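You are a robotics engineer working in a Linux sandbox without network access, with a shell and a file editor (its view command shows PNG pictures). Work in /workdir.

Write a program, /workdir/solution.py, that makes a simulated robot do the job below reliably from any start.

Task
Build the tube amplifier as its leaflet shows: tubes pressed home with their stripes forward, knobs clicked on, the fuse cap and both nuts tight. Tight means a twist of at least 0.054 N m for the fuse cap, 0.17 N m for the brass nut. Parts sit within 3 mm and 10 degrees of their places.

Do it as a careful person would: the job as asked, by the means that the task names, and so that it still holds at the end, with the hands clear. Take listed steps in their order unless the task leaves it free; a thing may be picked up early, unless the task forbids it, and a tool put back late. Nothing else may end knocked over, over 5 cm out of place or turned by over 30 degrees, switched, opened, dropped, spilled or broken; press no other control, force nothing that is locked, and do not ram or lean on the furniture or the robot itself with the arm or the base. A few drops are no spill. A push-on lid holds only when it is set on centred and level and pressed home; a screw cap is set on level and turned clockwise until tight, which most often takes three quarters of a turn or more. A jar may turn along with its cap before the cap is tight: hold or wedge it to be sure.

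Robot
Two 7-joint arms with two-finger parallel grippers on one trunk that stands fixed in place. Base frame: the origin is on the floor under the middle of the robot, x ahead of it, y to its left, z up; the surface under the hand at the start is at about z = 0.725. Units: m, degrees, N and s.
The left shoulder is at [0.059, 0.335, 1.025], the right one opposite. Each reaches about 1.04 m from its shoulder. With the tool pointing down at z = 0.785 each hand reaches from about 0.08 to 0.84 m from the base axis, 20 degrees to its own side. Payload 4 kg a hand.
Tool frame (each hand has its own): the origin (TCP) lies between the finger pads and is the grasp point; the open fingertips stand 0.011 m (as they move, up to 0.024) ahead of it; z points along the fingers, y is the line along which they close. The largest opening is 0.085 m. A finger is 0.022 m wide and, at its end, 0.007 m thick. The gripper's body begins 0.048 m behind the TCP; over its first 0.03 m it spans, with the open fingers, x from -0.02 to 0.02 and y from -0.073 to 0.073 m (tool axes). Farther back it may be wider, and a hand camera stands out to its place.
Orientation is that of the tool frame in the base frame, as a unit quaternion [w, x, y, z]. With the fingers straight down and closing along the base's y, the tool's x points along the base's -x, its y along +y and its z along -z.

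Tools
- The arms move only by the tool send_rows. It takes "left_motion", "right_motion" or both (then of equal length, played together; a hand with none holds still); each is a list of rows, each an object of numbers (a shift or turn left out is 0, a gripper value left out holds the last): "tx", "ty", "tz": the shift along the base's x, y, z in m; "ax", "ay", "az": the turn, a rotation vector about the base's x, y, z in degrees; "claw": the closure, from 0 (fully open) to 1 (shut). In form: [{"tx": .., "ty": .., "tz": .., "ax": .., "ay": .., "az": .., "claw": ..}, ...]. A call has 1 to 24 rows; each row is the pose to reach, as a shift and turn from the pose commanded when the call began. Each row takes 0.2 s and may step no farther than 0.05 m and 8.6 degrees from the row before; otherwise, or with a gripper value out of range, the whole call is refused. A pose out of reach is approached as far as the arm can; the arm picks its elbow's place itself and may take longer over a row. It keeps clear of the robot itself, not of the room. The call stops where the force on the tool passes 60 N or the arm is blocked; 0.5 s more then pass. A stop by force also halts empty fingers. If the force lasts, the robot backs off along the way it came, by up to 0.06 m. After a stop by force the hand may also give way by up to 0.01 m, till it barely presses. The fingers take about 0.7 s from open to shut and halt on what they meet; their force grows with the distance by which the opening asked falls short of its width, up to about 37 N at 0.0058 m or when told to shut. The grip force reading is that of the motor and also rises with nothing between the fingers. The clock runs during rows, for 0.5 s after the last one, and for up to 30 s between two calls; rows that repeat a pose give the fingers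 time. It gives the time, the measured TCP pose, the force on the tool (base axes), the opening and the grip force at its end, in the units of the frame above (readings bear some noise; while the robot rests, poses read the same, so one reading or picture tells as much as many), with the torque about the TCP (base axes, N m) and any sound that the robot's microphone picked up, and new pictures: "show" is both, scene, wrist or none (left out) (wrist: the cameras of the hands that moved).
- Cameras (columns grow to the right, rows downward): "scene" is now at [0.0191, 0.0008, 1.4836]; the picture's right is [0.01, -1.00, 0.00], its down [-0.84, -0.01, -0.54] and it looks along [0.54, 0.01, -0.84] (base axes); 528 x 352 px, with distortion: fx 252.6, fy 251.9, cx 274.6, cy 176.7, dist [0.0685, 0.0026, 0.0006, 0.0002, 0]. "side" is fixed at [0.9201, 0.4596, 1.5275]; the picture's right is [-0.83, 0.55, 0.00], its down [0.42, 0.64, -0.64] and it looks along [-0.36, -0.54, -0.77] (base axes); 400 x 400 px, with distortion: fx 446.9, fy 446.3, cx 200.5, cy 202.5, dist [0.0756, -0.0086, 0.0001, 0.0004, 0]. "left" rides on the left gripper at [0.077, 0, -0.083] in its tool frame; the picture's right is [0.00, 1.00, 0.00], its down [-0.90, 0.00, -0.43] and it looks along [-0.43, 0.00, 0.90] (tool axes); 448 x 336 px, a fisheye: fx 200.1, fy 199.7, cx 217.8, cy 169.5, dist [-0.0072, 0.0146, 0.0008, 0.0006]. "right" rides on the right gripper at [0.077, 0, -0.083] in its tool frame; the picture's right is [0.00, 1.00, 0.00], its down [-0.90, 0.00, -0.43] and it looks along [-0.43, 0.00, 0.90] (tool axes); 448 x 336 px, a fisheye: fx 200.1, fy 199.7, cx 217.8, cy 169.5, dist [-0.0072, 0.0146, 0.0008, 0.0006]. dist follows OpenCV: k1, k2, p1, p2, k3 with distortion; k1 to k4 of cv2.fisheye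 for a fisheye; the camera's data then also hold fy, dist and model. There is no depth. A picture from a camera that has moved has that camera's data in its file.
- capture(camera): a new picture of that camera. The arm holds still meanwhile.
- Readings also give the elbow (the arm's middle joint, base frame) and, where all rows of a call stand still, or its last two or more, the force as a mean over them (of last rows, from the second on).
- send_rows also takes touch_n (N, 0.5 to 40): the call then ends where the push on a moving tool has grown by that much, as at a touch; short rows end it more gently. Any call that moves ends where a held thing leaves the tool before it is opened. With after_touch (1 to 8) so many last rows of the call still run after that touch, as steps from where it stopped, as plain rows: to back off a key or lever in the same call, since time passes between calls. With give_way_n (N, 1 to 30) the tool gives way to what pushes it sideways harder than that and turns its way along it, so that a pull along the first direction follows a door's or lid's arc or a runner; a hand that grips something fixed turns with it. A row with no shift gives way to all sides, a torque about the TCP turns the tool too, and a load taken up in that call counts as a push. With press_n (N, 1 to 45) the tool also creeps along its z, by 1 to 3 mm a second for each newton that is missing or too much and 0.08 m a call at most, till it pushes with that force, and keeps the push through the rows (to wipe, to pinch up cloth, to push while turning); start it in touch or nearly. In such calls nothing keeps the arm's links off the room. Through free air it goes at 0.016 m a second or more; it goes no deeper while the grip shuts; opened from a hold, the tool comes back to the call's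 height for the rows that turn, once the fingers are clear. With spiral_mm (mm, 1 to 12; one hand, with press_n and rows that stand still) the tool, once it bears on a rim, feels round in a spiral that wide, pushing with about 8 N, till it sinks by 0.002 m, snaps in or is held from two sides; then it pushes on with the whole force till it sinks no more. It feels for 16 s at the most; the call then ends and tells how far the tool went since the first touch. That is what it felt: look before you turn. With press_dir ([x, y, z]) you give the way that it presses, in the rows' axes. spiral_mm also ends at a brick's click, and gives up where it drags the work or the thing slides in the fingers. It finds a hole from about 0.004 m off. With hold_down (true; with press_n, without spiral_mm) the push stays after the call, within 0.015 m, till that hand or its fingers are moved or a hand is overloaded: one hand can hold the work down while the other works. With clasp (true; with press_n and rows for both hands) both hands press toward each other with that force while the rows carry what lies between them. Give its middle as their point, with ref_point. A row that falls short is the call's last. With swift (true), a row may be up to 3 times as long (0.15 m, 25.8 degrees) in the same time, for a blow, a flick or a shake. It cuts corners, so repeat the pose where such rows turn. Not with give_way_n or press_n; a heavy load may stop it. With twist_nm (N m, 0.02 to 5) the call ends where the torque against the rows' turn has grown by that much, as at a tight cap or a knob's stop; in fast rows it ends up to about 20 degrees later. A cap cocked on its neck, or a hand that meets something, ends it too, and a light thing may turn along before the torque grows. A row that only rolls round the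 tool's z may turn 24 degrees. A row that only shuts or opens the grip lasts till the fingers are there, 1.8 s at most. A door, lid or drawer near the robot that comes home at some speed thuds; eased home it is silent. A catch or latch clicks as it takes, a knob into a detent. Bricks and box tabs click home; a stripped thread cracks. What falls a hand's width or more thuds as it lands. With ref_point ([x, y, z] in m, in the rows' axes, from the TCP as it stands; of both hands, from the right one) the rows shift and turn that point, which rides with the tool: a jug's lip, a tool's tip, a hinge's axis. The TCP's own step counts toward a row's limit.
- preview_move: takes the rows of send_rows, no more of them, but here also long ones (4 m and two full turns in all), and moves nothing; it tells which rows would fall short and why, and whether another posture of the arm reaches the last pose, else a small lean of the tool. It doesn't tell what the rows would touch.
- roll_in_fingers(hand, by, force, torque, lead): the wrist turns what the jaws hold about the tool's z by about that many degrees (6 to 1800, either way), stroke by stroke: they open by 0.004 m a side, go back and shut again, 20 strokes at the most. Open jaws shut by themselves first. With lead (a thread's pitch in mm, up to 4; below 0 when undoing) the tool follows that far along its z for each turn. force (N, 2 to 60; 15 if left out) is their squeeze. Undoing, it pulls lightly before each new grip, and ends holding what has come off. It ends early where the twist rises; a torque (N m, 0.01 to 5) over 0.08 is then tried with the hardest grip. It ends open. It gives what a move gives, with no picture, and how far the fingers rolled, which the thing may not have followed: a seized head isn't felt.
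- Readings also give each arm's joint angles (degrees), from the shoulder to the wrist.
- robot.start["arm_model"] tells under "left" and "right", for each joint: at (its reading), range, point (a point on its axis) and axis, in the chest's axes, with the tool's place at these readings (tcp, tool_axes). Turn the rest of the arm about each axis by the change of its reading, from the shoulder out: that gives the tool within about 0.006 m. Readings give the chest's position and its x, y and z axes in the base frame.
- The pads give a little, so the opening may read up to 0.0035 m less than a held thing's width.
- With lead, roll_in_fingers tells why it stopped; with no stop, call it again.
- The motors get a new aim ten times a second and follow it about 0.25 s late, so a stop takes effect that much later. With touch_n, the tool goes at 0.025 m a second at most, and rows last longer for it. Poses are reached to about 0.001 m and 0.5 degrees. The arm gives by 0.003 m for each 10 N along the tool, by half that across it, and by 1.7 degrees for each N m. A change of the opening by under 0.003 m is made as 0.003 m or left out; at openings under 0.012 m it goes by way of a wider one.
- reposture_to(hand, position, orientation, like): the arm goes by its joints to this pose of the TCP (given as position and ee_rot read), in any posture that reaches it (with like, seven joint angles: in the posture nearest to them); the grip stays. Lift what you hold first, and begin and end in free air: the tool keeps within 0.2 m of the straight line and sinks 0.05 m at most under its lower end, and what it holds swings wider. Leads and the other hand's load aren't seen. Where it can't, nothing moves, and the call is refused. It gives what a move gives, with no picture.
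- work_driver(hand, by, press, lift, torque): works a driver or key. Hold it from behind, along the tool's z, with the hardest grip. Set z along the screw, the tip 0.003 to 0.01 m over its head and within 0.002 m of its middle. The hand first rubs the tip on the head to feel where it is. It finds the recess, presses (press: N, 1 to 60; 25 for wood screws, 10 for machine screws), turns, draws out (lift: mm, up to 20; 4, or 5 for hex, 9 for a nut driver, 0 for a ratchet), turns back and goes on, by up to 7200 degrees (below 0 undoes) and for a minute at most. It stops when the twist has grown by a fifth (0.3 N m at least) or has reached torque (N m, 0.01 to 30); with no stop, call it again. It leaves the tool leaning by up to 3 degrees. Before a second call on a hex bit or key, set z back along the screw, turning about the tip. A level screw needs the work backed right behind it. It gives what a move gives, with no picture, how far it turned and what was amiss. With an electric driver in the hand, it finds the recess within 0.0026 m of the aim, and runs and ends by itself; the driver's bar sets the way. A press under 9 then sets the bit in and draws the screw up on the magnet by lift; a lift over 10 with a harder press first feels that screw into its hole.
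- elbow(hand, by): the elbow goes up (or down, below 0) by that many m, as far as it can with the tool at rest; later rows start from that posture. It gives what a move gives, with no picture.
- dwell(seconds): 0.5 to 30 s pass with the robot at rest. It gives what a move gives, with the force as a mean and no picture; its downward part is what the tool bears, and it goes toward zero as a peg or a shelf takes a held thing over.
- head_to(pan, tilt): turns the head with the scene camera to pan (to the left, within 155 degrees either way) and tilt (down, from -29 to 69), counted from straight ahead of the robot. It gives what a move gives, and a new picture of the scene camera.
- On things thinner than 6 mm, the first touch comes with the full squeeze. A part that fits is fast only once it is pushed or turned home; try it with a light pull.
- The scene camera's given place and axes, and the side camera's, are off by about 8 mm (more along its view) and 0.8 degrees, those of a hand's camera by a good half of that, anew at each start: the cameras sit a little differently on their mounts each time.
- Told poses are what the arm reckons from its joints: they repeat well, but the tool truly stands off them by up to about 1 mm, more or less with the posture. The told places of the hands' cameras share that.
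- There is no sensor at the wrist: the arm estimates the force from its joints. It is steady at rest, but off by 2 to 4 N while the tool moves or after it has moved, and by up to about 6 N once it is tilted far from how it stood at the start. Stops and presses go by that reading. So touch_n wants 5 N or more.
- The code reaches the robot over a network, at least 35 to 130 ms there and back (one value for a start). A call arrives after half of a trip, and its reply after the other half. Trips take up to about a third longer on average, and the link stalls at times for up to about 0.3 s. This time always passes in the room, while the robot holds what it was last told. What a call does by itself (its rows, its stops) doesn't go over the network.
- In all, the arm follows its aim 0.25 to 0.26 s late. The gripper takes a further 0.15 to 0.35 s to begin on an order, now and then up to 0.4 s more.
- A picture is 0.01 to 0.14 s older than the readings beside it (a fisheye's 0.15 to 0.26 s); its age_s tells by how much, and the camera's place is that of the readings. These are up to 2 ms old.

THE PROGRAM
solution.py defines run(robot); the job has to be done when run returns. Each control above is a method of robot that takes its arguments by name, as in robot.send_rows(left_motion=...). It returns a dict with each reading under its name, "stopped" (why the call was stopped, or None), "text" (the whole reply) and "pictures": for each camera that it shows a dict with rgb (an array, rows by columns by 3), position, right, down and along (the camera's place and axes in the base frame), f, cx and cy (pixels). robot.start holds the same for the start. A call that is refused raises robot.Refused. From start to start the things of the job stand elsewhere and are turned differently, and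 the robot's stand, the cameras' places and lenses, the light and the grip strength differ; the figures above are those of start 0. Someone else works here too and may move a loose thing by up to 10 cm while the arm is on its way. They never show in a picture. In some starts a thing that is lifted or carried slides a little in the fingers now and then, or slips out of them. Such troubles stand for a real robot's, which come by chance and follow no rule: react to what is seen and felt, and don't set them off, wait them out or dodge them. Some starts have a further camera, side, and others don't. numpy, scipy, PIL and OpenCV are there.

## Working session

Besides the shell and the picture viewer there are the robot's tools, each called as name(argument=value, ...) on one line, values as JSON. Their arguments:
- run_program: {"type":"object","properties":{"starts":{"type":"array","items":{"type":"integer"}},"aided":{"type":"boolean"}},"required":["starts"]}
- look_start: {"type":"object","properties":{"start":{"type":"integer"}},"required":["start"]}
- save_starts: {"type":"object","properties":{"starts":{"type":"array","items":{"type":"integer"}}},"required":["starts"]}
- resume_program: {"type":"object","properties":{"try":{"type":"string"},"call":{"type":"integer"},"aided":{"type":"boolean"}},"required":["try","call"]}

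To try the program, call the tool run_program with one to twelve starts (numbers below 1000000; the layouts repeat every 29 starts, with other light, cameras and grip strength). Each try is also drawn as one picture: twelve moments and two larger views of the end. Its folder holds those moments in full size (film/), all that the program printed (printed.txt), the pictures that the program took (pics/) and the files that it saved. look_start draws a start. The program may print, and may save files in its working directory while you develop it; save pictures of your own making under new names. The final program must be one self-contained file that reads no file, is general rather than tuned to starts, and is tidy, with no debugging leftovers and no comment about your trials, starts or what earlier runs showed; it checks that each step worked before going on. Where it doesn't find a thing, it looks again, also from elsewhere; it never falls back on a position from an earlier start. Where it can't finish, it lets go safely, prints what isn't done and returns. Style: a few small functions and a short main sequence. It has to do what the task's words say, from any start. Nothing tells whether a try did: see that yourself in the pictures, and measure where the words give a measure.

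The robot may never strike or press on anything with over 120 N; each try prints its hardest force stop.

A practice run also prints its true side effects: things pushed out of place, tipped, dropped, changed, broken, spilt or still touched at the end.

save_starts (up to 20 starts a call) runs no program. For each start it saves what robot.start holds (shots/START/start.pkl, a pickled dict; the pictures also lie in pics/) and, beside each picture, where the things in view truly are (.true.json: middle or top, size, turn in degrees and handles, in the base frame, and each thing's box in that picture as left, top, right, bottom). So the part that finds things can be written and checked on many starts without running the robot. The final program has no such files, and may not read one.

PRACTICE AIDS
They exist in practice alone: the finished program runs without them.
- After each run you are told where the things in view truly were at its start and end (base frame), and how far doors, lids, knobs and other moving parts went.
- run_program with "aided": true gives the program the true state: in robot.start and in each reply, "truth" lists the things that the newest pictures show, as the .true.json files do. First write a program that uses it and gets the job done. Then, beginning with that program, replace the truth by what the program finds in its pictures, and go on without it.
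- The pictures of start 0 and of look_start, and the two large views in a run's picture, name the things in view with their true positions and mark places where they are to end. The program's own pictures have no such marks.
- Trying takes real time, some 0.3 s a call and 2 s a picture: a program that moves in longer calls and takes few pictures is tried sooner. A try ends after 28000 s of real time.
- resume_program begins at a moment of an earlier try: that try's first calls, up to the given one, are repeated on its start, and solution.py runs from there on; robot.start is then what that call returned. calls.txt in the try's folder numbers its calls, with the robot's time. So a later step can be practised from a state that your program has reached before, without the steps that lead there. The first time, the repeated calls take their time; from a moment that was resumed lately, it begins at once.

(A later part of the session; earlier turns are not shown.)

```bash
cd /workdir && cat src/g_cell.py
```

```text
class Cell:
    """The robot, and what is known of the work in front of it."""

    def __init__(self, robot, seats):
        self.robot, self.reply, self.snaps, self.random = robot, robot.start, 0, np.random.default_rng(0)
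        self.arms = Arm(self, 'left'), Arm(self, 'right')
        self.mat = self.chassis = self.table = self.unsure = None
        self.seats, self.fitted, self.parts, self.failed_grips = list(seats), [], [], []
        self.strayed, self.searches, self.troubles = set(), 0, 0

    @property
    def wall(self):
        return self.mat[0][1] - 0.58 if self.mat else -0.5

    def ground(self):
        return [solid.moved(self.mat) for solid in GROUND]

    def amplifier(self):
        return [solid.moved(self.chassis) for solid in chassis_solids() + self.fitted]

    def floors(self):
        """What a loose part may rest on."""
        return self.ground() + [solid.moved(self.mat) for solid in PLATE_RESTS + RACK_TOP] + self.amplifier()[:1]

    def obstacles(self, but=None):
        fixtures = [solid.moved(self.mat) for solid in ROOM + PLATE_RESTS + [RACK, FUSE_STAND]]
        return fixtures + self.amplifier() + [part.solid() for part in self.parts if part is not but]

    def in_the_way(self):
        if not self.chassis:
            return GROUND[:1]
        return self.ground() + self.obstacles() + [solid.moved(self.mat) for solid in CLUTTER]

    def screens(self, point):
        """What may hide a point from a camera."""
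        solids = self.amplifier() + [part.solid() for part in self.parts if part.kind.height > 0.03 and part.merit > 0.75]
        return [solid for solid in solids if 0.002 < solid.distance(point) < 0.1]

    def off_limits(self, kind):
        """Where no loose part of this kind can be; on the chassis only if one has strayed from a hand."""
        return [solid.moved(self.mat) for solid in OFF_LIMITS] + [OVER_DECK.moved(self.chassis)] * (kind not in self.strayed)

    def in_sight(self, view, point):
        """Whether a point lies in the picture with nothing known in front of it."""
        way = point + np.arange(0.008, 0.11, 0.005)[:, None] * unit(view.pose()[0] - point)
        balls = np.vstack([placed(carried_balls(arm), arm.at, arm.axes) for arm in self.arms if arm.hold] or [np.zeros((0, 4))])
        return (view.shows(point) and all(solid.distance(way).min() > 0.002 for solid in self.amplifier()[1:])
                and np.all(np.linalg.norm(way[:, None] - balls[:, :3], axis=2) > balls[:, 3]))

    def wanted(self, kind):
        return sum(seat.kind is kind for seat in self.seats)


def picture(arm):
    hands = np.vstack([placed(hand_balls(each.opening), each.at, each.axes) for each in arm.cell.arms])
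    return studied(arm.capture(), arm.white, hands)


def go_look(arm, target, distance, **wishes):
    """Bring the camera to where it shows the target, if there is such a place."""
    pose = viewpoint(arm, target, distance, **wishes)
    try:
        if pose:
            travel(arm, *pose)
    except Trouble:
        arm.line(*raised(arm, arm.aim, arm.aim[0][2] + 0.05))
        return False
    return bool(pose)


def nearer_arm(cell, point):
    return cell.arms[int(point[1] < 0)]


def outward(arm, point):
    return angle_about(UP, X, (point - arm.shoulder) * [1, 1, 0])


def find_mat(views, near, reach, yaws, cell):
    def pattern(x, y):
        outside = np.maximum(np.abs(x) - 0.14, np.abs(y) - 0.27)
        return -np.tanh(outside / cell) * (np.abs(outside) < 6 * cell)

    grid = plane_grid(np.r_[near[:2], MAT_Z], np.eye(3), reach + 0.31, reach + 0.31, cell)
    _, at, yaw = match_pattern(mosaic(views, grid, 'mat'), grid, pattern, 0.31, yaws)
    return at * [1, 1, 0], turn(UP, yaw)


def overview(cell, pan=0):
    """Find the chassis and the mat roughly, with the head's camera."""
    for arm in cell.arms:
        park(arm)
    cell.reply = cell.robot.head_to(pan=pan, tilt=50)
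    view, middle = View(cell.reply['pictures']['scene'], np.zeros(6)), np.array([0.58, 0, 0])
    chassis = search_chassis(view, middle, 0.24, range(0, 360, 4), 0.004)
    studied(view, deck_colour([view], chassis), np.zeros((0, 4)))
    cell.chassis, cell.mat = chassis, cell.mat or find_mat([view], middle, 0.22, range(-20, 21, 2), 0.005)


def view_chassis(cell, arms):
    """Views of the chassis from several sides."""
    views = []
    for arm in arms:
        for turned, slant, aside in ((-115, 28, 0.04), (-60, 12, -0.05), (180, 22, 0), (60, 12, 0.05), (115, 28, -0.04)):
            azimuth = outward(arm, cell.chassis[0]) + turned * arm.side
            if go_look(arm, cell.chassis[0] + aside * heading(azimuth + 90), 0.21, azimuth=azimuth, slant=slant):
                views.append((arm.capture(), arm, placed(hand_balls(arm.opening), arm.at, arm.axes)))
    return views


def place_chassis(cell, views, mounts=()):
    """Fit the chassis to near views; tell whether they bear it out."""
    yaw = angle_about(UP, X, cell.chassis[1][:, 0])
    poses = [search_chassis(view, cell.chassis[0], 0.035, yaw + np.arange(-8, 9, 2), 0.002) for view in views]
    for reach in (0.005, 0.0025, 0.0025):
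        marks, counts = zip(*[chassis_marks(view, pose, reach, cell.in_sight) for view, pose in zip(views, poses)])
        cell.chassis, agreeing = fit_chassis(views, marks, cell.chassis, [0.05, 0.05, 0.1, 0.03, 0.03, 0.01], mounts)
        poses = [cell.chassis] * len(views)
    return agreeing > 0.45 * sum(counts)


def touch_deck(arm):
    """The height of the chassis's origin, felt with closed fingertips."""
    spot = arm.cell.chassis[1] @ [0.03, 0.045, 0]
    at = arm.cell.chassis[0] + spot + UP * tip_ahead(0)
    axes = min((down(azimuth) for azimuth in range(0, 360, 30)), key=lambda axes: arm.strain(at, axes))
    preset(arm, 0)
    travel(arm, at + UP * 0.015, axes)
    if not arm.touch(at - UP * 0.008, 0.002):
        raise Trouble('the chassis is not where it seemed to be')
    height = arm.at[2] - tip_ahead(0) - spot[2]
    arm.line(at + UP * 0.04)
    return height


def calibrate(cell, attempt):
    """Find the chassis exactly, and with it how the hands' cameras sit and see colours. Gives the views."""
    for arm in cell.arms:
        arm.mount[:] = 0
    overview(cell, pan=(0, 15, -15)[attempt])
    cell.parts = stored_parts(cell)
    shots, mounts = view_chassis(cell, cell.arms), [arm.mount for arm in cell.arms]
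    views = [view for view, _, _ in shots]
    if not place_chassis(cell, views, mounts):
        raise Trouble('the chassis was not found')
    marks = [chassis_marks(view, cell.chassis, 0.0025, cell.in_sight)[0] for view in views]
    felt = np.r_[cell.chassis[0][:2], touch_deck(cell.arms[1])], cell.chassis[1]
    cell.chassis, _ = fit_chassis(views, marks, felt, [0.02, 0.02, 0.02, 0.01, 0.01, 0.0003], mounts)
    for arm in cell.arms:
        arm.white = deck_colour([view for view, taker, _ in shots if taker is arm], cell.chassis)
    return [studied(view, arm.white, balls) for view, arm, balls in shots]


def track_chassis(cell, view):
    """Follow small shifts of the chassis; tell whether it is still about where it was."""
    pose = cell.chassis
    for reach in (0.005, 0.0025):
        marks, count = chassis_marks(view, pose, reach, cell.in_sight)
        pose, agreeing = fit_chassis([view], [marks], pose, [0.001, 0.001, 0.015, 0.002, 0.002, 0.0002])
    if agreeing >= max(0.45 * count, 8):
        cell.chassis = pose
    return agreeing >= 0.3 * count or count < 12


def likely_places(cell, views, kind, sign, grids, known, count):
    """Of so many blobs with a sign of this kind of part, rows (place, views of it), the likeliest first."""
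    deck, tried = cell.amplifier()[0], []
    places = [blob for grid in grids[:-1] for blob in blobs(views, sign, grid, known + [deck])]
    if kind in cell.strayed:
        places += [blob for blob in blobs(views, sign, grids[-1], known) if deck.distance(blob[1]) < 0.011]
    for strength, point in sorted(places, key=lambda blob: -blob[0]):
        if len(tried) < count and all(apart(point, other) > 0.014 for _, other, _ in tried):
            near = best_views(views, point, 3, cell.screens(point))
            colours = colour_match(kind, *resting_poses(kind, point, 0.008, cell.floors(), sign[2], 200), near)[1].max()
            tried.append((colours + 0.3 * strength, point, near))
    return [row[1:] for row in sorted(tried, key=lambda row: -row[0])]


def spot_parts(cell, views, kinds, near, reach, most):
    """Note the parts of these kinds that the views show within reach (x, y) of a point, trying so many places for each."""
    found, fixed = list(cell.parts), cell.amplifier()[1:]
    grids = [np.float32(plane_grid(np.r_[near[:2], z], np.eye(3), *reach, 0.003)) for z in (0.739, 0.749, 0.759, 0.769, 0.781)]
    for kind, sign in [(kind, sign) for kind in kinds for sign in kind.signs]:
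        sure = [part for part in found if part.merit > 0.75]
        known = fixed + cell.off_limits(kind) + [part.solid() for part in sure if part.kind.size.max() > 0.07]
        for point, seen_in in likely_places(cell, views, kind, sign, grids, known, 4 * most)[:most]:
            if not any(part.kind is kind and part.merit > 0.75 and part.solid().distance(point) < 0.008 for part in found):
                found.append(fit_part(kind, seen_in, point, 0.01, cell.floors(), sign[2]))
    cell.parts = []
    for part in sorted(found, key=lambda part: -part.merit - 0.35 * (part.kind.size.max() > 0.07)):
        rivals = [other.solid() for other in cell.parts if other.kind is part.kind or other.merit > 0.75]
        if part.merit > 0.45 and all(solid.distance(part.at) > 0.003 for solid in fixed + cell.off_limits(part.kind) + rivals):
            cell.parts.append(part)


def survey(cell, wander=0.0):
    """Look over the table; with wander, from other places than before."""
    views = []
    for arm in cell.arms[::-1]:
        preset(arm, MAX_OPENING)
        for x, y, turned in ((-0.24, 0.12, 100), (-0.1, 0.29, 110), (0.1, 0.3, 150), (0.15, 0.16, 200), (0, 0.22, 260)):
            target = cell.mat[0] + [x, y * arm.side, MAT_Z] + wander * cell.random.uniform(-0.06, 0.06, 3) * [1, 1, 0]
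            azimuth = outward(arm, target) + turned * arm.side + wander * cell.random.uniform(-90, 90)
            views += [picture(arm)] if go_look(arm, target, 0.26, azimuth=azimuth, slant=15) else []
    return views


def stored_parts(cell):
    """The parts for which the mat has a rest, as if they stood there."""
    parts = [Part(kind, np.array([x, y, 0.7386 + kind.height / 2]), np.eye(3))
             for kind, x in ((SMALL_TUBE, 0.02), (LARGE_TUBE, 0.105)) for y in (0.18, 0.243)]
    parts += [Part(FUSE, FUSE_STAND.at + UP * 0.01, np.eye(3), 0.8), Part(PLATE, np.array([0.095, 0, 0.7495]), turn(UP, 90), 0.8)]
    return [part.moved(cell.mat) for part in parts]


def note_parts(cell, views):
    cell.parts = [part if part.merit else settle(part.kind, part.at[None], part.axes[None], best_views(views, part.at, 4, []), cell.floors())
                  for part in stored_parts(cell)]
    spot_parts(cell, views, [COVER, SMALL_TUBE, LARGE_TUBE, NUT, KNOB, CAP, SPACER], cell.mat[0], (0.33, 0.45), 6)


def take_stock(cell, views):
    """Find the mat exactly, the parts on and round it, and where the table before it is bare."""
    views = views + survey(cell)
    cell.mat = find_mat(views, cell.mat[0], 0.035, angle_about(UP, X, cell.mat[1][:, 0]) + np.arange(-3, 3.1, 0.5), 0.0015)
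    grid = plane_grid(cell.mat[0] + [-0.25, 0, TABLE_Z], np.eye(3), 0.08, 0.28, 0.02)
    cell.table = grid, ndimage.minimum_filter(mosaic(views, grid, 'floor'), 3)
    note_parts(cell, views)


def alike(cell, kind):
    """The kinds still to be fitted that could be taken for this one."""
    group = next((group for group in ((KNOB, CAP), TUBES) if kind in group), [kind])
    return [other for other in group if other is kind or cell.wanted(other)]


def refit(cell, guess, views):
    """The part that near views show best at the place of a guess."""
    if guess.kind is FUSE and apart(guess.at, FUSE_STAND.moved(cell.mat).at) < 0.008:
        at = evolve(scorer(STAND, views, cell.ground(), 1.2), guess.at[None], np.eye(3)[None], 0.003, 0, 7, 1)[0][0]
        return Part(FUSE, at, np.eye(3), rated(FUSE_END, at, np.eye(3), views).merit)
    sign = guess.kind.signs[0][2] * (guess.kind in TUBES)
    near = guess.at + guess.axes[:, 2] * sign / 1000
    part = max((fit_part(kind, views, near, 0.012, cell.floors(), sign, guess) for kind in alike(cell, guess.kind)), key=lambda p: p.merit)
    if part.kind is COVER:
        ways = [Part(COVER, part.at, part.axes @ turn(X, angle), part.merit) for angle in (0, 90, 180, 270)]
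        part = max(ways, key=lambda way: mouth_shows(way, views) + 0.4 * (way.tilt < 45))
    if part.kind is KNOB and pointer_shows(part, -1, views) > pointer_shows(part, 1, views):
        part.axes = part.axes @ turn(X, 180)
    if part.kind in SYMMETRIC and part.tilt > 90:
        part.axes = part.axes @ turn(X, 180)
    if part.kind in TUBES:
        part.axes = frame(part.axes[:, 2], -Y)
    if part.kind is PLATE and abs(part.axes[2, 1]) < 0.14:
        part.axes = frame(cross(part.axes[:, 0], cross(UP, part.axes[:, 0])), part.axes[:, 0])
    return part


def examine(cell, guess):
    """Look closely at a guess from three sides, two of them those that tell which way up it lies."""
    arm, distance = nearer_arm(cell, guess.at), min(0.15 + 0.5 * guess.kind.size.max(), 0.22)
    screens = cell.screens(guess.at)
    preset(arm, MAX_OPENING)
    views = [picture(arm)] if go_look(arm, guess.at, distance, slant=8, screens=screens) else []
    telling = guess.axes[:, 2 if guess.kind.round else 1 + (45 < guess.tilt < 135)]
    azimuth = angle_about(UP, X, telling) + 90 * (guess.kind in TUBES) if abs(telling[2]) < 0.8 else outward(arm, guess.at) + 100
    for turned in sorted((0, 180), key=lambda turned: -heading(azimuth + turned) @ arm.axes[:, 0]):
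        if go_look(arm, guess.at, distance, azimuth=azimuth + turned, slant=36, unlike=views, screens=screens):
            views.append(picture(arm))
    cell.parts.remove(guess)
    part = refit(cell, guess, views) if views else None
    if part and part.merit > 0.58 and all(solid.distance(part.at) > 0 for solid in cell.off_limits(part.kind)):
        part.examined = True
        cell.parts = [other for other in cell.parts if part.solid().distance(other.at) > 0] + [part]
    elif views:
        spot_parts(cell, views, alike(cell, guess.kind), guess.at, (0.13, 0.13), 3)
    return part, views


def locate(cell, kind):
    """A loose part of this kind, closely seen, and the views of it."""
    def promise(part):
        on_deck = cell.amplifier()[0].distance(part.at) < part.kind.height / 2 + 0.003 and part.at[2] > DECK_Z
        home = RACK.moved(cell.mat).at if kind in TUBES else cell.mat[0]
        failures = sum(apart(part.at, place) < 0.015 for place in cell.failed_grips)
        return part.merit + on_deck - 0.5 * apart(part.at, home) - 0.2 * failures - 0.45 * (part.kind is not kind)

    for search in range(4):
        for _ in range(5):
            guesses = [part for part in cell.parts if part.kind is kind or part.kind in alike(cell, kind) and not part.examined]
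            if guesses and promise(guess := max(guesses, key=promise)) > 0.3 - 0.3 * search:
                part, views = examine(cell, guess)
                if part in cell.parts and part.kind is kind:
                    return part, views
        if search < 3 and cell.searches < 8:
            cell.searches += 1
            spot_parts(cell, survey(cell, 1.0), alike(cell, kind), cell.mat[0], (0.4, 0.52), 10)
    raise Trouble(f'no {kind.name} was found')
```

```bash
cd /workdir && cat src/h_hold.py src/i_handle.py
```

```text
class Seat:
    """Where a part is to sit, in the chassis's frame: the height of its foot, that at which the foot first meets its
    place, and how much of the way down it is screwed."""

    def __init__(self, kind, name, place, height, rim, thread=0.0):
        self.kind, self.name, self.foot, self.drop, self.thread = kind, name, np.r_[place[:2], height], rim - height, thread
        self.spins = [0] if kind in TUBES else range(0, 360, 15 if kind.round else 180)

    def part(self, spin=0):
        return Part(self.kind, self.foot + UP * self.kind.height / 2, turn(UP, spin))

    def solids(self):
        if self.kind is LARGE_TUBE:
            return [post(self.foot, radius, height) for radius, height in ((0.019, 0.071), (0.016, 0.081), (0.0133, 0.097))]
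        part = self.part()
        return [Solid(part.at, part.axes, part.kind.size / 2 - 0.0012 * (self.kind is SMALL_TUBE), part.kind.round)]


class Hold(Part):
    """A part's pose in the tool's frame. width is what lies between the fingers, style tells where they are on it."""

    def __init__(self, kind, at, axes, width, style):
        super().__init__(kind, at, axes)
        self.width, self.style = width, style

    @property
    def lean(self):
        """The tool's tilt when the part is upright."""
        return angle_about(Y, self.axes[:, 2], -UP)

    def posed(self, at, axes):
        return Hold(self.kind, at, axes, self.width, self.style)

    def spun(self, degrees):
        return self.posed(self.at, self.axes @ turn(UP, degrees))

    def tool_for(self, part):
        axes = part.axes @ self.axes.T
        return part.at - axes @ self.at, axes


ANY_LEAN, TOP_LEAN = range(-180, 180, 10), range(-30, 31, 10)
FUSE_LEAN, BASE_LEAN, GLASS_LEAN = ([side * lean for side in (-1, 1) for lean in range(least, most + 1, 10)]
                                    for least, most in ((40, 130), (70, 130), (60, 90)))
# Ways to grip, in mm: style, width, height over the foot, how far the fingertips reach past that point, leans.
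GRIPS = {
    COVER: [('top', 42, 26, (8, 0), ANY_LEAN), ('long', 74, 20, (8, 0, -8), ANY_LEAN)],
    FUSE: [('top', 6, 28, (3.5,), TOP_LEAN), ('side', 6, 29, (1.5,), FUSE_LEAN)],
    CAP: [('top', 20, 11, (5, 2, -1), ANY_LEAN)],
    SMALL_TUBE: [('top', 28.8, 55, (8,), TOP_LEAN), ('base', 31, 21, (9, 4), BASE_LEAN), ('glass', 28.8, 50, (8, 4), GLASS_LEAN)],
    LARGE_TUBE: [('top', 38, 60, (9,), TOP_LEAN), ('base', 31, 21, (9, 4), BASE_LEAN), ('glass', 38, 58, (9, 4), GLASS_LEAN)],
    SPACER: [('top', 15.5, 24, (6, 3, 0), ANY_LEAN)],
    PLATE: [('top', 56, 2.5, (5, 1.5), range(-35, 36, 5))],
    NUT: [('top', 22.5, 6, (4, 1.5, -1), ANY_LEAN)],
    KNOB: [('top', 24, 9, (5, 2, -1), ANY_LEAN)],
}
STAGING, PASSING = 2.0, 1.2


@cache
def holds(kind):
    """Pairs (cost, hold) for all the ways to grip a kind of part, but for their spin about its axis."""
    found = []
    for style, width, height, depths, leans in GRIPS[kind]:
        for depth, lean, aside in product(depths, leans, (-0.048, -0.027, 0.027, 0.048) if kind is PLATE else (0,)):
            axes = down(0, lean).T @ turn(UP, 90 * (style == 'long'))
            at = UP * (tip_ahead(width / 1000) - depth / 1000) + axes @ [aside, 0, kind.height / 2 - height / 1000]
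            found.append((0.08 * (depths[0] - depth) + 1.5 * (abs(aside) > 0.04), Hold(kind, at, axes, width / 1000, style)))
    return found


def spins(hold):
    return [hold.spun(spin) for spin in range(0, 360, 15 if hold.kind.round else 180)]


def cheapest(choices, extra):
    """Of rows (cost, ...), the one whose cost with extra(...) added is least. extra is asked only where it matters."""
    best = (np.inf, None)
    for cost, *rest in sorted(choices, key=lambda choice: choice[0]):
        if cost >= best[0]:
            break
        best = min(best, (cost + extra(*rest), rest), key=lambda choice: choice[0])
    return best


def stretch(arm, pose, way):
    """The cost to the arm of a pose and of the way out of it."""
    tilt = angle_between(pose[1][:, 2], -UP)
    return np.inf if tilt > 62 else (tilt / 45) ** 2 + (arm.strain(*pose) + arm.strain(pose[0] + way, pose[1])) / 2


def crowding(pose, opening, way, solids):
    """The cost of what comes near the hand at a pose and on the way out of it."""
    gaps = clearances(hand_balls(opening), [(pose[0] + share * way, pose[1]) for share in (0, 0.15, 0.4, 0.7, 1)], solids).min(0)
    if any(gap < 0 and not solid.loose for gap, solid in zip(gaps, solids)):
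        return np.inf
    return np.sum(np.clip(1 - gaps / 0.004, 0, 2.5) ** 2)


def clutter(pose, opening, views):
    """The cost of the fingers standing where no view shows bare floor."""
    points = placed(hand_balls(opening), *pose)[None, :, :3]
    fingers = hand_balls(opening)[:, 2] > -0.035
    bare = np.max([view.sample(points, material_map(view, 'floor'))[0] - 1 + view.sample(points, view.clear)[0] for view in views], 0)
    return 6 * np.mean(np.clip(-bare, 0, 1)[fingers] * (points[0, fingers, 2] < 0.79))


def seat_plan(arm, hold, seat):
    """The cost of setting a part that is so held on its seat, and the best spin for it there."""
    cell, way = arm.cell, UP * (seat.drop + 0.015)
    if abs(hold.lean) > (52 if seat.kind is FUSE else 36) or hold.style not in ('top', 'side'):
        return np.inf, None
    poses = {spin: hold.tool_for(seat.part(spin).moved(cell.chassis)) for spin in seat.spins}
    solids = cell.obstacles()
    cost, best = cheapest([(stretch(arm, pose, way) + abs(hold.lean) / 40, spin) for spin, pose in poses.items()],
                          lambda spin: crowding(poses[spin], hold.width + 0.006, way, solids))
    return cost, best and best[0]


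def free_spots(cell, count):
    """The best places on the bare table before the mat."""
    grid, bare = cell.table
    room = np.min([solid.distance(grid + UP * 0.015) for solid in cell.obstacles()], 0)
    score = np.minimum(room, 0.11) + 0.05 * np.minimum(bare, 0) - 0.25 * np.hypot(grid[..., 0] - 0.42, 0.5 * grid[..., 1])
    spots = []
    for _ in range(count):
        spots.append(grid.reshape(-1, 3)[score.argmax()])
        score -= np.linalg.norm(grid - spots[-1], axis=2) < 0.1
    return spots


def table_plan(arm, hold, spots):
    """The cost of laying a part that is so held on the table, upright if it can stand, and the tool's pose for that."""
    solids, choices = arm.cell.obstacles(), []
    for quarter in (0,) if hold.kind is PLATE else (-1, 1) if hold.kind in TUBES + (FUSE,) else (-1, 0, 1):
        level = wrap(hold.lean - 90 * quarter)
        for spot, azimuth, tilt in product(spots, range(0, 360, 20), {level, np.clip(level, -35, 50)}):
            axes, topple = down(azimuth, tilt), (tilt != level) * (8 + abs(tilt - level) / 10)
            hull = (hold.at + hold.kind.hull @ hold.axes.T) @ axes.T
            at = np.r_[(spot - axes @ hold.at)[:2], spot[2] - hull[:, 2].min()]
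            choices.append((stretch(arm, (at, axes), UP * 0.03) + 2.5 * STAGING * abs(quarter) + topple, (at, axes), at + hull))

    def hindrance(pose, hull):
        blocked = min(solid.distance(hull).min() for solid in solids) < 0.01
        return np.inf if blocked else crowding(pose, hold.width + 0.012, -0.04 * pose[1][:, 2], solids + arm.cell.ground())

    cost, best = cheapest(choices, hindrance)
    return cost, best and best[0]


class Prospects:
    """What it costs, from each way of holding a part, to get it to its seat."""

    def __init__(self, cell, seat):
        self.seat, self.spots = seat, free_spots(cell, 2)
        upright = [hold for _, hold in holds(seat.kind) if abs(hold.lean) < 36]
        self.least = {arm: cheapest([(abs(hold.lean) / 40, each) for hold in upright
                                     for each in (spins(hold) if seat.kind in TUBES else [hold])],
                                    lambda hold: seat_plan(arm, hold, seat)[0])[0] for arm in cell.arms}

    def direct(self, arm, hold):
        return seat_plan(arm, hold, self.seat)[0]

    def staged(self, arm, hold):
        return STAGING + table_plan(arm, hold, self.spots)[0] + min(self.least.values())

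    def passed(self, arm, hold):
        """By passing a tube from hand to hand."""
        if hold.style == 'base':
            return PASSING + self.least[arm.other] + 2 * (hold.lean < 0) * (hold.lean > -100)
        return 2 * PASSING + self.least[arm]


def way_out(hold, axes):
    """The shift that takes the open fingers off a part."""
    behind = tip_ahead(hold.width) - (hold.at + hold.kind.hull @ hold.axes.T)[:, 2].min()
    return -axes[:, 2] * np.clip(behind + 0.015, 0.04, 0.07)


def pick_plan(cell, part, views, seat):
    """The best arm, hold and opening to take a part with, and whether it has to go by way of the table."""
    prospects, kind = Prospects(cell, seat), part.kind
    on_edge = abs(cell.ground()[1].distance(np.r_[part.at[:2], MAT_Z - 0.009]) + 0.001) < 0.016 and part.at[2] < MAT_Z + kind.height / 2 - 0.002
    steady = kind in TUBES + (COVER, FUSE, PLATE) or (part.tilt < 12 and not (on_edge and part.at[2] > TABLE_Z + kind.height / 2 + 0.002))
    solids, choices = cell.ground() + cell.obstacles(but=part), []
    ends = [part] + [Part(kind, part.at, part.axes @ turn(X, 180))] * (kind in SYMMETRIC)

    @cache
    def onward(arm, hold, spun):
        direct = prospects.direct(arm, spun) if steady else np.inf
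        if kind in TUBES:
            direct = min(direct, prospects.passed(arm, hold))
        return min((direct, False), (staged(arm, hold) if direct > STAGING else np.inf, True))

    staged = cache(prospects.staged)
    for arm, end, (cost, hold) in product(cell.arms, ends, holds(kind)):
        for spun in spins(hold):
            pose = spun.tool_for(end)
            if pose[1][2, 2] < -0.45 and (effort := stretch(arm, pose, UP * 0.03)) < np.inf:
                doubt = 0.4 * cell.random.random() * sum(apart(part.at, place) < 0.03 for place in cell.failed_grips)
                choices += [(cost + effort + doubt + narrow, arm, hold, spun, end, min(hold.width + play, MAX_OPENING))
                            for play, narrow in ((0.02, 0), (0.009, 0.6))]

    def hindrance(arm, hold, spun, end, opening):
        pose = spun.tool_for(end)
        cost = crowding(pose, opening, way_out(hold, pose[1]), solids)
        return cost if cost == np.inf else cost + clutter(pose, opening, views) + onward(arm, hold, spun if kind in TUBES else hold)[0]

    _, best = cheapest(choices, hindrance)
    if not best:
        cell.failed_grips.append(part.at)
        raise Trouble(f'no way to grip the {kind.name}')
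    arm, hold, spun, end, opening = best
    return arm, spun, spun.tool_for(end), opening, onward(arm, hold, spun if kind in TUBES else hold)[1]


def close_on(arm, hold):
    """Shut the fingers; tell whether they meet something of the right width."""
    return -0.0035 < arm.set_opening(0) - hold.width < 0.003


def let_go(arm, play, way):
    """Open the fingers by so much and take them away."""
    opening, arm.hold = arm.opening, None
    arm.set_opening(opening + play)
    arm.line(arm.aim[0] + way, step=0.015)


def resists(arm):
    """Whether what the fingers hold resists a light pull."""
    at, before = arm.aim[0], arm.reading('contact_force')[2]
    arm.line(at + UP * 0.005, step=0.002)
    pull = before - arm.reading('contact_force')[2]
    if pull > 7:
        arm.line(at, step=0.002)
    return pull > 7


def grasp(arm, part, hold, pose, opening, seat):
    cell, way = arm.cell, way_out(hold, pose[1])
    preset(arm, opening)
    travel(arm, pose[0] + way, pose[1])
    if rated(part.kind, part.at, part.axes, [picture(arm)]).merit < 0.28:
        cell.failed_grips.append(part.at)
        raise Trouble(f'the {part.kind.name} is no longer where it was')
    for _ in range(2):
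        if arm.line(*pose, step=0.005, touch_n=6):
            arm.line(arm.aim[0] + 0.001 * unit(way))
        if np.linalg.norm(arm.at - pose[0]) < 0.0045:
            break
    short = arm.axes.T @ (pose[0] - arm.at) * [1, 0, 1]
    if np.linalg.norm(short) > 0.0045 or not close_on(arm, hold):
        cell.failed_grips.append(part.at)
        arm.set_opening(opening)
        arm.line(pose[0] + way, step=0.015)
        raise Trouble(f'the grip on the {part.kind.name} failed')
    cell.parts.remove(part)
    arm.hold, arm.source = hold.posed(hold.at + short, hold.axes), pose
    if apart(part.at, seat.part().moved(cell.chassis).at) < 0.005 and part.kind in FASTENED and resists(arm):
        let_go(arm, opening - hold.width, way)
        raise Fast
    arm.line(arm.aim[0] + UP * 0.03, step=0.008)


def put_down(arm):
    """Lay what the hand holds on the bare table, or else where it came from."""
    pose = table_plan(arm, arm.hold, free_spots(arm.cell, 2))[1] or table_plan(arm, arm.hold, free_spots(arm.cell, 8))[1] or arm.source
    if not pose:
        raise Trouble(f'no place to lay the {arm.hold.kind.name} down')
    travel(arm, pose[0] + UP * 0.022, pose[1])
    for _ in range(2):
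        if arm.at[2] > pose[0][2] + 0.0015:
            arm.line(pose[0] - UP * 0.004, step=0.003, touch_n=6)
    part, way = arm.hold.moved((arm.at, arm.axes)), way_out(arm.hold, pose[1])
    part.merit = 2
    arm.cell.parts.append(part)
    let_go(arm, 0.014, way)


def refit_hold(arm, views, shift, twist):
    """The hold as views (in the tool's frame) show it: the part may lie anyhow between the fingers' faces."""
    hold, kind = arm.hold, arm.hold.kind
    size = np.sqrt(kind.size.max() * kind.width) * 1000

    def score(places, frames):
        strayed = np.linalg.norm(places - hold.at, axis=1) / shift + np.degrees(np.linalg.norm(frames[:, :, 2] - hold.axes[:, 2], axis=1)) / twist
        return (colour_match(kind, places, frames, views)[0] / size ** 2 + edge_match(kind, places, frames, views)[0] / size
                - 0.03 * strayed)

    places, frames = evolve(score, hold.at[None], hold.axes[None], np.array([shift, 0, shift]), [0, twist, 0], 7, 1)
    return hold.posed(places[0], frames[0])


def in_tool(arm, view):
    return view.moved(inverse(arm.at, arm.axes))


def hands_gap(hold, theirs, opening):
    """The least gap between a hand with one hold on a part and the other hand on its way to another."""
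    at, axes = theirs.tool_for(hold)
    own = hand_balls(hold.width + 0.016)
    other = np.vstack([placed(hand_balls(opening), at - back * axes[:, 2], axes) for back in (0, 0.02, 0.05)])
    return np.min(np.linalg.norm(own[:, None, :3] - other[:, :3], axis=2) - own[:, 3:] - other[:, 3])


def meeting_plan(arm, offers):
    """Of the offers (cost, hold for the other hand) the best, and where the tube should be held out for it."""
    hold, other, solids = arm.hold, arm.other, arm.cell.in_the_way()
    towards = other.side if hold.style == 'base' else arm.side
    places = []
    for x, z, azimuth, rise, spin in product((0.33, 0.39, 0.45), (0.83, 0.88, 0.94), (55, 80, 105, 130), (15, 35, 55), range(0, 360, 20)):
        axes = frame(heading(azimuth * towards) + UP * np.tan(np.radians(rise)), UP) @ turn(UP, spin)
        tube = Part(hold.kind, np.array([x, 0, z]), axes)
        pose = hold.tool_for(tube)
        if pose[1][2, 2] < -0.3 and (strain := arm.strain(*pose)) < 1:
            places.append((strain + (z - 0.83) / 0.08 + (1 + pose[1][2, 2]) ** 2 + arm.cell.troubles * arm.cell.random.random(), tube))

    def hindrance(theirs, tube):
        own, pose = hold.tool_for(tube), theirs.tool_for(tube)
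        rolls = [(own[0], own[1] @ turn(UP, roll)) for roll in range(0, 360, 60 if hold.style == 'top' else 360)]
        poses = [(pose[0] - back * pose[1][:, 2], pose[1]) for back in (0, 0.08)]
        strain = np.inf if pose[1][2, 2] > -0.3 else max(other.strain(*each) for each in poses) + (1 + pose[1][2, 2]) ** 2
        if theirs.style == 'top':
            rolls += [(pose[0], pose[1] @ turn(UP, roll)) for roll in range(60, 360, 60)]
        return strain if strain > 3 or clearances(hand_balls(0.06), rolls + poses, solids).min() > 0.015 else np.inf

    @cache
    def place_for(theirs):
        if hands_gap(hold, theirs, theirs.width + 0.024) < 0.003:
            return np.inf, None
        return cheapest(places, lambda tube: hindrance(theirs, tube))

    least = min([cost for cost, _ in places], default=0)
    _, best = cheapest([(cost + least, theirs) for cost, theirs in offers], lambda theirs: max(place_for(theirs)[0] - least - 0.4, 0))
    if not best:
        raise Trouble(f'the hands cannot meet with the {hold.kind.name}')
    return best[0], place_for(best[0])[1][0]


def meet(arm, offers):
    """Hold the tube out, and bring the other hand to just short of the best of the offered holds."""
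    theirs, tube = meeting_plan(arm, offers)
    travel(arm, *arm.hold.tool_for(tube))
    preset(arm.other, theirs.width + 0.024)
    at, axes = theirs.tool_for(tube)
    travel(arm.other, at - 0.08 * axes[:, 2], axes, alone=False)
    return theirs


def hand_over(giver, theirs):
    taker = giver.other
    giver.hold = refit_hold(giver, [in_tool(giver, picture(arm)) for arm in (giver, taker)], 0.004, 12)
    at, axes = theirs.tool_for(giver.hold.moved((giver.at, giver.axes)))
    if taker.strain(at, axes) == np.inf or angle_between(axes[:, 2], taker.axes[:, 2]) > 20:
        return giver
    taker.line(at - 0.07 * axes[:, 2], axes, step=0.015)
    taker.line(at, step=0.005, touch_n=8)
    if np.linalg.norm(taker.at - at) > 0.004 or not close_on(taker, theirs):
        taker.set_opening(theirs.width + 0.024)
        taker.line(at - 0.08 * axes[:, 2], step=0.015)
        raise Trouble(f'the {theirs.kind.name} could not be handed over')
    taker.hold, taker.source = theirs, None
    let_go(giver, 0.016, -0.08 * giver.axes[:, 2])
    return taker


def stripe_shows(tube, view):
    """For every other degree round a tube's base, how much of a light streak a view shows there, and how well it sees."""
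    normals = np.array([heading(angle) for angle in range(0, 360, 2)]) @ tube.axes.T
    grid = tube.at + 0.0155 * normals + (np.linspace(0.016, 0.028, 9) - tube.kind.height / 2)[:, None, None] * tube.axes[:, 2]
    light = np.median(view.sample(grid)[..., 1], 0) / 255
    sight = np.clip(np.sum(unit(view.pose()[0] - grid[4]) * normals, 1) - 0.4, 0, 0.3) * view.sample(grid, view.clear).mean(0)
    return light - np.maximum(np.roll(light, 6), np.roll(light, -6)), sight


def read_stripe(arm):
    """Turn the tube before the other hand's camera, to learn how it is held and where its stripe is."""
    roll = arm.side * arm.joints_for(*arm.aim)[0][6]
    (at, axes), opening, views = arm.aim, arm.opening, []
    for wanted in np.arange(-150, 151, 50) * (-1 if roll > 0 else 1):
        arm.glide(arm.swing(arm.aim, (at, axes @ turn(UP, wanted - roll))))
        views.append(in_tool(arm, picture(arm.other)))
    hold = arm.hold = refit_hold(arm, views, 0.003, 6)
    streaks, sights = map(np.array, zip(*[stripe_shows(polish(hold, [view], 0.0008), view) for view in views]))
    streaks = ndimage.gaussian_filter1d(streaks, 1, mode='wrap')
    steady = np.where(sights > 0.05, ndimage.maximum_filter1d(streaks, 5, mode='wrap'), 1).min(0) * (sights.max(0) > 0.05)
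    score = steady + (streaks * sights).sum(0) / (sights.sum(0) + 0.05)
    if score.max() < 0.1:
        raise Trouble(f'the stripe of the {hold.kind.name} was not seen')
    arm.hold = hold.spun(2 * score.argmax() + 90)
    arm.hold.width = opening


def pass_tube(arm, seat):
    """Pass a tube between the hands until one holds it so that it can go in with its stripe forward."""
    prospects, known, met = Prospects(arm.cell, seat), False, False
    for _ in range(7):
        if arm.hold.style == 'base':
            offers = [(cost + prospects.direct(arm.other, each), each) for cost, hold in holds(seat.kind) if hold.style == 'top'
                      for each in spins(hold)]
            offers = offers if known else [(abs(each.lean) / 10, each) for _, each in offers if abs(each.lean) < 15]
        else:
            offers = [(abs(hold.lean - 90) / 30, each) for cost, hold in holds(seat.kind)
                      if hold.style == 'base' and cost == 0 and 65 < hold.lean < 115 for each in spins(hold)[::2]]
        if arm.hold.style == 'top':
            if not met:
                meet(arm, offers)
            read_stripe(arm)
            known = True
            if prospects.direct(arm, arm.hold) < prospects.least[arm] + 1.5:
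                return arm
        arm, met = hand_over(arm, meet(arm, offers)), True
    raise Trouble(f'no good hold on the {seat.kind.name}')


def fetch(cell, seat):
    """The arm that has taken a part for this seat; none if the part first had to be laid down anew."""
    arm = next((arm for arm in cell.arms if arm.hold), None)
    if not arm:
        part, views = locate(cell, seat.kind)
        arm, hold, pose, opening, staged = pick_plan(cell, part, views, seat)
        grasp(arm, part, hold, pose, opening, seat)
        if staged:
            return put_down(arm)
    return pass_tube(arm, seat) if seat.kind in TUBES else arm
```

```bash
cd /workdir && cat src/j_build.py; cat t17.py t20.py
```

```text
SEATS = ([Seat(COVER, 'cover', TRANSFORMER, 0, 0.034), Seat(FUSE, 'fuse', FUSE_HOLDER, 0, 0.022),
          Seat(CAP, 'fuse cap', FUSE_HOLDER, 0.0161, 0.032, 0.0026)]
         + [Seat(SMALL_TUBE, f'{name} small tube', SOCKETS[i], 0.002, 0.014) for name, i in (('left', 1), ('right', 2))]
         + [Seat(LARGE_TUBE, f'{name} large tube', SOCKETS[i], 0.002, 0.014) for name, i in (('left', 0), ('right', 3))]
         + [Seat(SPACER, f'{name} spacer', stud, 0, 0.051) for name, stud in zip(('left', 'right'), STUDS)]
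         + [Seat(PLATE, 'guard plate', np.zeros(3), 0.034, 0.099)]
         + [Seat(NUT, f'{name} nut', stud, 0.039, 0.051, 0.006) for name, stud in zip(('left', 'right'), STUDS)]
         + [Seat(KNOB, f'{name} knob', shaft, 0.0035, 0.013) for name, shaft in zip(('left', 'middle', 'right'), SHAFTS)])
# For what is screwed on: its turns, the twist to stop at, and how far the grip is asked to give.
THREADS = {CAP: (2, 0.18, 0.0048), NUT: (6, 0.25, 0.01)}


def find_chassis_again(arm):
    overview(arm.cell)
    if not place_chassis(arm.cell, [view for view, _, _ in view_chassis(arm.cell, [arm])]):
        raise Trouble('the chassis was not found again')


def hover(arm, seat):
    """Bring the part to just over its seat, checking that the chassis is still where it was."""
    cell = arm.cell
    for found_anew in (False, True):
        _, spin = seat_plan(arm, arm.hold, seat)
        if spin is None:
            raise Trouble(f'the {seat.name} cannot be brought over its place')
        at, axes = arm.hold.tool_for(seat.part(spin).moved(cell.chassis))
        travel(arm, at + UP * (seat.drop + 0.015), axes)
        if track_chassis(cell, arm.capture()) or found_anew:
            break
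        find_chassis_again(arm.other)
    at, axes = arm.hold.tool_for(seat.part(spin).moved(cell.chassis))
    arm.line(at + cell.chassis[1][:, 2] * (seat.drop + 0.006), axes, step=0.005)


def gap(arm, seat):
    """How far the held part is over its seat."""
    part = arm.hold.moved((arm.at, arm.axes)).moved(inverse(*arm.cell.chassis))
    return (part.at - seat.part().at)[2] - seat.thread


def press(arm, poses, force, **options):
    return arm.send(poses, press_n=force, press_dir=list(-arm.cell.chassis[1][:, 2]), **options)


def find_keyway(arm, seat):
    """Turn a tube to and fro on its socket until its key drops in."""
    up, turned = arm.cell.chassis[1][:, 2], 0
    for angle in (8, 0, -8, -16, -24, -16, -8, 0, 8, 16, 24, 16, 8, 0):
        if gap(arm, seat) < 0.005:
            return
        at, axes = arm.aim
        middle, R = at + axes @ arm.hold.at, turn(up, angle - turned)
        press(arm, [(middle + R @ (at - middle), R @ axes)] * 4, 8)
        turned = angle


def lower(arm, seat):
    """Lower the part on to its seat, feeling for the way in where it meets a rim."""
    up, slack = arm.cell.chassis[1][:, 2], 0.0012 if seat.kind is CAP else 0.003
    for attempt in range(4):
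        arm.line(arm.aim[0] - up * (max(gap(arm, seat), 0) + 0.003), step=0.004, touch_n=6)
        if gap(arm, seat) < slack + 0.001 * attempt:
            return
        if seat.kind in TUBES and (gap(arm, seat) < 0.0105) != attempt % 2:
            find_keyway(arm, seat)
        else:
            press(arm, [arm.aim] * 4, 9, spiral_mm=3 + attempt)
        arm.ease()
        if gap(arm, seat) < (slack + 0.001 if seat.kind in FASTENED else 0.012):
            return
    raise Trouble(f'the {seat.name} does not go on to its place')


def press_home(arm, snaps):
    """Press ever harder until a snap is heard; tell whether it was."""
    for force in (18, 24, 30):
        if arm.cell.snaps == snaps:
            press(arm, [arm.aim] * 6, force)
    arm.ease()
    return arm.cell.snaps > snaps


def press_on_top(arm, seat, snaps):
    """Press a part home with closed fingertips."""
    top = seat.part().moved(arm.cell.chassis).at + UP * seat.kind.height / 2
    arm.set_opening(0)
    at = top - arm.aim[1][:, 2] * tip_ahead(0)
    arm.line(at + UP * 0.012, step=0.01)
    home = arm.touch(at - UP * 0.004) and press_home(arm, snaps)
    arm.line(at + UP * 0.03, step=0.01)
    return home


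def upright_plan(cell, place, opening, sweep):
    """The arm and the tool's pose, upright on the chassis with the TCP at a place of it, with room to roll by the sweep."""
    at, up, solids = cell.chassis[0] + cell.chassis[1] @ place, cell.chassis[1][:, 2], cell.obstacles()

    def poses(azimuth):
        return [(at, cell.chassis[1] @ down(azimuth + turned)) for turned in range(0, -sweep - 1, -30)]

    choices = [(max(stretch(arm, pose, 0.03 * up) for pose in poses(azimuth)) + 0.3 * (arm.at[2] > 0.92), arm, azimuth)
               for arm in cell.arms for azimuth in range(0, 360, 15)]
    _, best = cheapest(choices, lambda _, azimuth: max(crowding(pose, opening, 0.03 * up, solids) for pose in poses(azimuth)))
    if not best:
        raise Trouble('no room for an upright hand')
    return best[0], poses(best[1])[0]


def feel_top(cell, seat):
    """How far the top of a part stands over where it should be, felt with the fingertips."""
    opening, up = 0.009 * (seat.kind in (SPACER, NUT)), cell.chassis[1][:, 2]
    place = seat.foot + UP * (seat.kind.height + tip_ahead(opening)) + X * 0.099 * (seat.kind is PLATE)
    arm, (at, axes) = upright_plan(cell, place + UP * 0.005, opening, 0)
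    preset(arm, opening)
    travel(arm, at + up * 0.025, axes)
    arm.touch(at - up * 0.011)
    height = (arm.at - at) @ up + 0.005
    arm.line(at + up * 0.03, step=0.012)
    return height


def insert(arm, seat):
    """Set the held part on its seat; press it home if it snaps, else feel whether it is down."""
    cell, snaps, snapping = arm.cell, arm.cell.snaps, seat.kind in TUBES + (KNOB,)
    hover(arm, seat)
    if seat.kind in TUBES and abs(arm.opening - arm.hold.width) > 0.00015 and cell.troubles < 2:
        raise Trouble(f'the {seat.name} has shifted in the fingers')
    lower(arm, seat)
    home = snapping and press_home(arm, snaps)
    let_go(arm, 0.006, cell.chassis[1][:, 2] * np.linalg.norm(way_out(arm.hold, arm.axes)))
    cell.unsure = seat
    if not (home or (press_on_top(arm, seat, snaps) if snapping else abs(feel_top(cell, seat) - seat.thread) < 0.004)):
        raise Trouble(f'the {seat.name} is not home')


def screw(cell, seat):
    """Screw a part down by quarter turns until the twist stops several in a row, more of them if that comes early."""
    turns, twist, give = THREADS[seat.kind]
    hold, up = holds(seat.kind)[0][1], cell.chassis[1][:, 2]
    opening, lowest = hold.width + 0.009, seat.foot + UP * (tip_ahead(hold.width) + 0.002 + 0.004 * (seat.kind is CAP))
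    arm, (at, axes) = upright_plan(cell, lowest, opening, 90)
    preset(arm, opening)
    travel(arm, at + up * 0.035, axes)
    arm.line(at + up * seat.thread, step=0.005, touch_n=6)
    done, stops, tight = 0, 0, False
    while not tight and done < turns + 3 and abs(arm.set_opening(hold.width - give) - hold.width) < 0.003:
        end = at + up * (seat.thread * max(1 - (done + 0.25) / turns, 0) - 0.001), turn(up, -90) @ axes
        stopped = arm.play(straight(arm.aim, end, turn_step=10), twist_nm=twist)
        turned = angle_between(arm.axes[:, 0], axes[:, 0])
        done, stops = done + turned / 360, stops + 1 if stopped and (turned < 50 or not stops) else 0
        tight = stops >= (2 if done > turns - 0.1 else 4)
        at = at + (arm.at - at) * [0.5, 0.5, 0]
        arm.set_opening(opening)
        if not tight:
            arm.play(straight(arm.aim, (at + up * seat.thread * max(1 - done / turns, 0), axes), turn_step=22.5))
    arm.set_opening(opening)
    arm.line(arm.aim[0] + up * 0.035, step=0.012)
    return tight


def tighten(cell, seat):
    for _ in range(3):
        if screw(cell, seat) and feel_top(cell, seat) < 0.0025:
            return
    raise Trouble(f'the {seat.name} did not get tight')


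def recover(cell, keep=()):
    """Free the hands of all but the kinds to keep, and note where a lost part is to be looked for."""
    for arm in cell.arms:
        if arm.hold and arm.opening < 0.6 * arm.hold.width:
            lost, arm.hold = arm.hold.moved((arm.at, arm.axes)), None
            lost.at[2] -= min(floor.distance(lost.at) for floor in cell.floors()) - lost.kind.width / 2
            cell.parts.append(Part(lost.kind, lost.at, np.eye(3), 2))
            cell.strayed.add(lost.kind)
        arm.ease()
        if arm.at[2] < 0.9:
            arm.line(arm.aim[0] + UP * 0.04, step=0.01)
    if cell.unsure:
        part, cell.unsure = cell.unsure.part().moved(cell.chassis), None
        cell.parts.append(Part(part.kind, part.at, part.axes, 2))
        cell.strayed.add(part.kind)
    for arm in cell.arms:
        if arm.hold and arm.hold.kind not in keep:
            put_down(arm)


def mount_part(cell, seat):
    """Bring a part to a seat; tell whether one is there now."""
    try:
        arm = fetch(cell, seat)
    except Fast:
        return True
    if arm:
        insert(arm, seat)
    return bool(arm)


def fit(cell, seat):
    """Bring a part to a seat and make it fast there; tell whether that was done."""
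    cell.troubles = 0
    for _ in range(12):
        try:
            if cell.troubles:
                recover(cell, TUBES if cell.troubles % 3 else ())
            if mount_part(cell, seat):
                if seat.kind in THREADS:
                    tighten(cell, seat)
                return True
        except (Trouble, cell.robot.Refused) as trouble:
            print(f'{seat.name}: {trouble}')
            cell.troubles += 1
    return False


def get_ready(cell):
    """Find the chassis, the mat and the parts, with a second and a third look where the first fails."""
    for attempt in range(3):
        try:
            return take_stock(cell, calibrate(cell, attempt))
        except Trouble as trouble:
            print(f'looking round: {trouble}')
    raise Trouble('the work was not found')


def run(robot):
    cell = Cell(robot, SEATS)
    try:
        get_ready(cell)
        while cell.seats and fit(cell, cell.seats[0]):
            seat, cell.unsure = cell.seats.pop(0), None
            cell.fitted += seat.solids()
            cell.parts = [part for part in cell.parts if cell.wanted(part.kind)]
        recover(cell)
        for arm in cell.arms:
            park(arm)
    except (Trouble, robot.Refused) as trouble:
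        print(trouble)
    print('Not done: ' + ', '.join(seat.name for seat in cell.seats) if cell.seats else 'The amplifier is built.')
from ev import *
from multiprocessing import Pool
def rk(sx,sy,h=16): 
    return Kind('rack',(sx,sy,h),[],[(box_model([sx,sy,h],7)[0],'mat',-1)],[box_model([sx,sy,h],7)[1]])
def job(a):
    r=Run(*a); e=r.events('spot_parts')[0]; c=r.state(e,views=True)
    T=[t for T in r.truths.values() for t in T if t['name']=='guard plate'][0]; R=turn(UP,T['yaw']+90); true=np.array(T['centre'])*[1,1,0]-R@[0.095,0,0]
    g=RACK.moved(c.mat); vs=best_views(c.views,g.at,4,[]); best=[]
    for sx,sy in product((126,128,130,132,134),(100,102,104,106,108)):
        k=rk(sx,sy); p=polish(Part(k,g.at,g.axes),vs,np.array([.004,.004,0])); best.append((edge_match(k,p.at[None],p.axes[None],vs)[1][0],sx,sy,p.at))
    b=max(best,key=lambda x:x[0]); return '%s %.2f %d %d true-frame %s materr %s'%(a,b[0],b[1],b[2],mm(R.T@(b[3]-true))[:2],mm(c.mat[0]-true)[:2])
if __name__=='__main__':
    with Pool(2) as P:
        for s in P.imap(job,[(25,s) for s in (35,37,42,43,48,50,52,56,57,70)]): print(s,flush=True)
import pickle,numpy as np
from scipy import ndimage
R=pickle.load(open('stripes.pkl','rb')); wrap=lambda d:(d+180)%360-180
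def old(S,W,eyes):
    S=ndimage.gaussian_filter1d(S,1,mode='wrap')
    return np.where(W>0.05,ndimage.maximum_filter1d(S,5,mode='wrap'),1).min(0)*(W.max(0)>0.05)+(S*W).sum(0)/(W.sum(0)+0.05)
def new(S,W,eyes,sec=1,k=5):
    S=ndimage.gaussian_filter1d(np.maximum(S,0),1,mode='wrap'); a=np.round(np.degrees(np.arctan2(eyes[:,1],eyes[:,0]))/2).astype(int)
    shine=np.median([np.roll(s,-i) for s,i in zip(ndimage.maximum_filter1d(S,k,mode='wrap'),a)],0)
    S=np.maximum(S-[np.roll(shine,i) for i in a],0)
    second=np.sort(ndimage.maximum_filter1d(S,5,mode='wrap')*(W>0.02),0)[-2]
    return (S*W).sum(0)/(W.sum(0)+0.05)+sec*second
def new2(S,W,eyes):
    S=ndimage.gaussian_filter1d(np.maximum(S,0),1,mode='wrap')
    second=np.sort(ndimage.maximum_filter1d(S,5,mode='wrap')*(W>0.02),0)[-2]
    return (S*W).sum(0)/(W.sum(0)+0.05)+second
for name,f in (('old',old),('new',new),('new0',lambda *a:new(*a,sec=0)),('new.5',lambda *a:new(*a,sec=0.5,k=9)),('new2',new2)):
    E=[];M=[];bad=[]
    for d,n,k,true,S,W,eyes in R:
        ax=np.abs(eyes[:,2]).mean()
        s=f(S,W,eyes); i=s.argmax(); err=wrap(2*i-true); other=s[np.abs(wrap(2*np.arange(180)-2*i))>20].max()
        if ax<0.6: E.append(err); M.append(other/max(s.max(),1e-6))
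        if abs(err)>4.5 or other>0.5*s.max() or s.max()<0.15: bad.append('%s/%d%s ax%.2f e%.0f %.2f/%.2f'%(d[9:],n,k[0],eyes[:,2].mean(),err,s.max(),other))
    print(name,len(E),'rms %.2f mean %.2f'%(np.sqrt(np.mean(np.minimum(np.abs(E),10)**2)),np.median(E)),'ratio p90 %.2f'%np.percentile(M,90),bad)
print(np.round(sorted(r[6][:,2].mean() for r in R),2))
```

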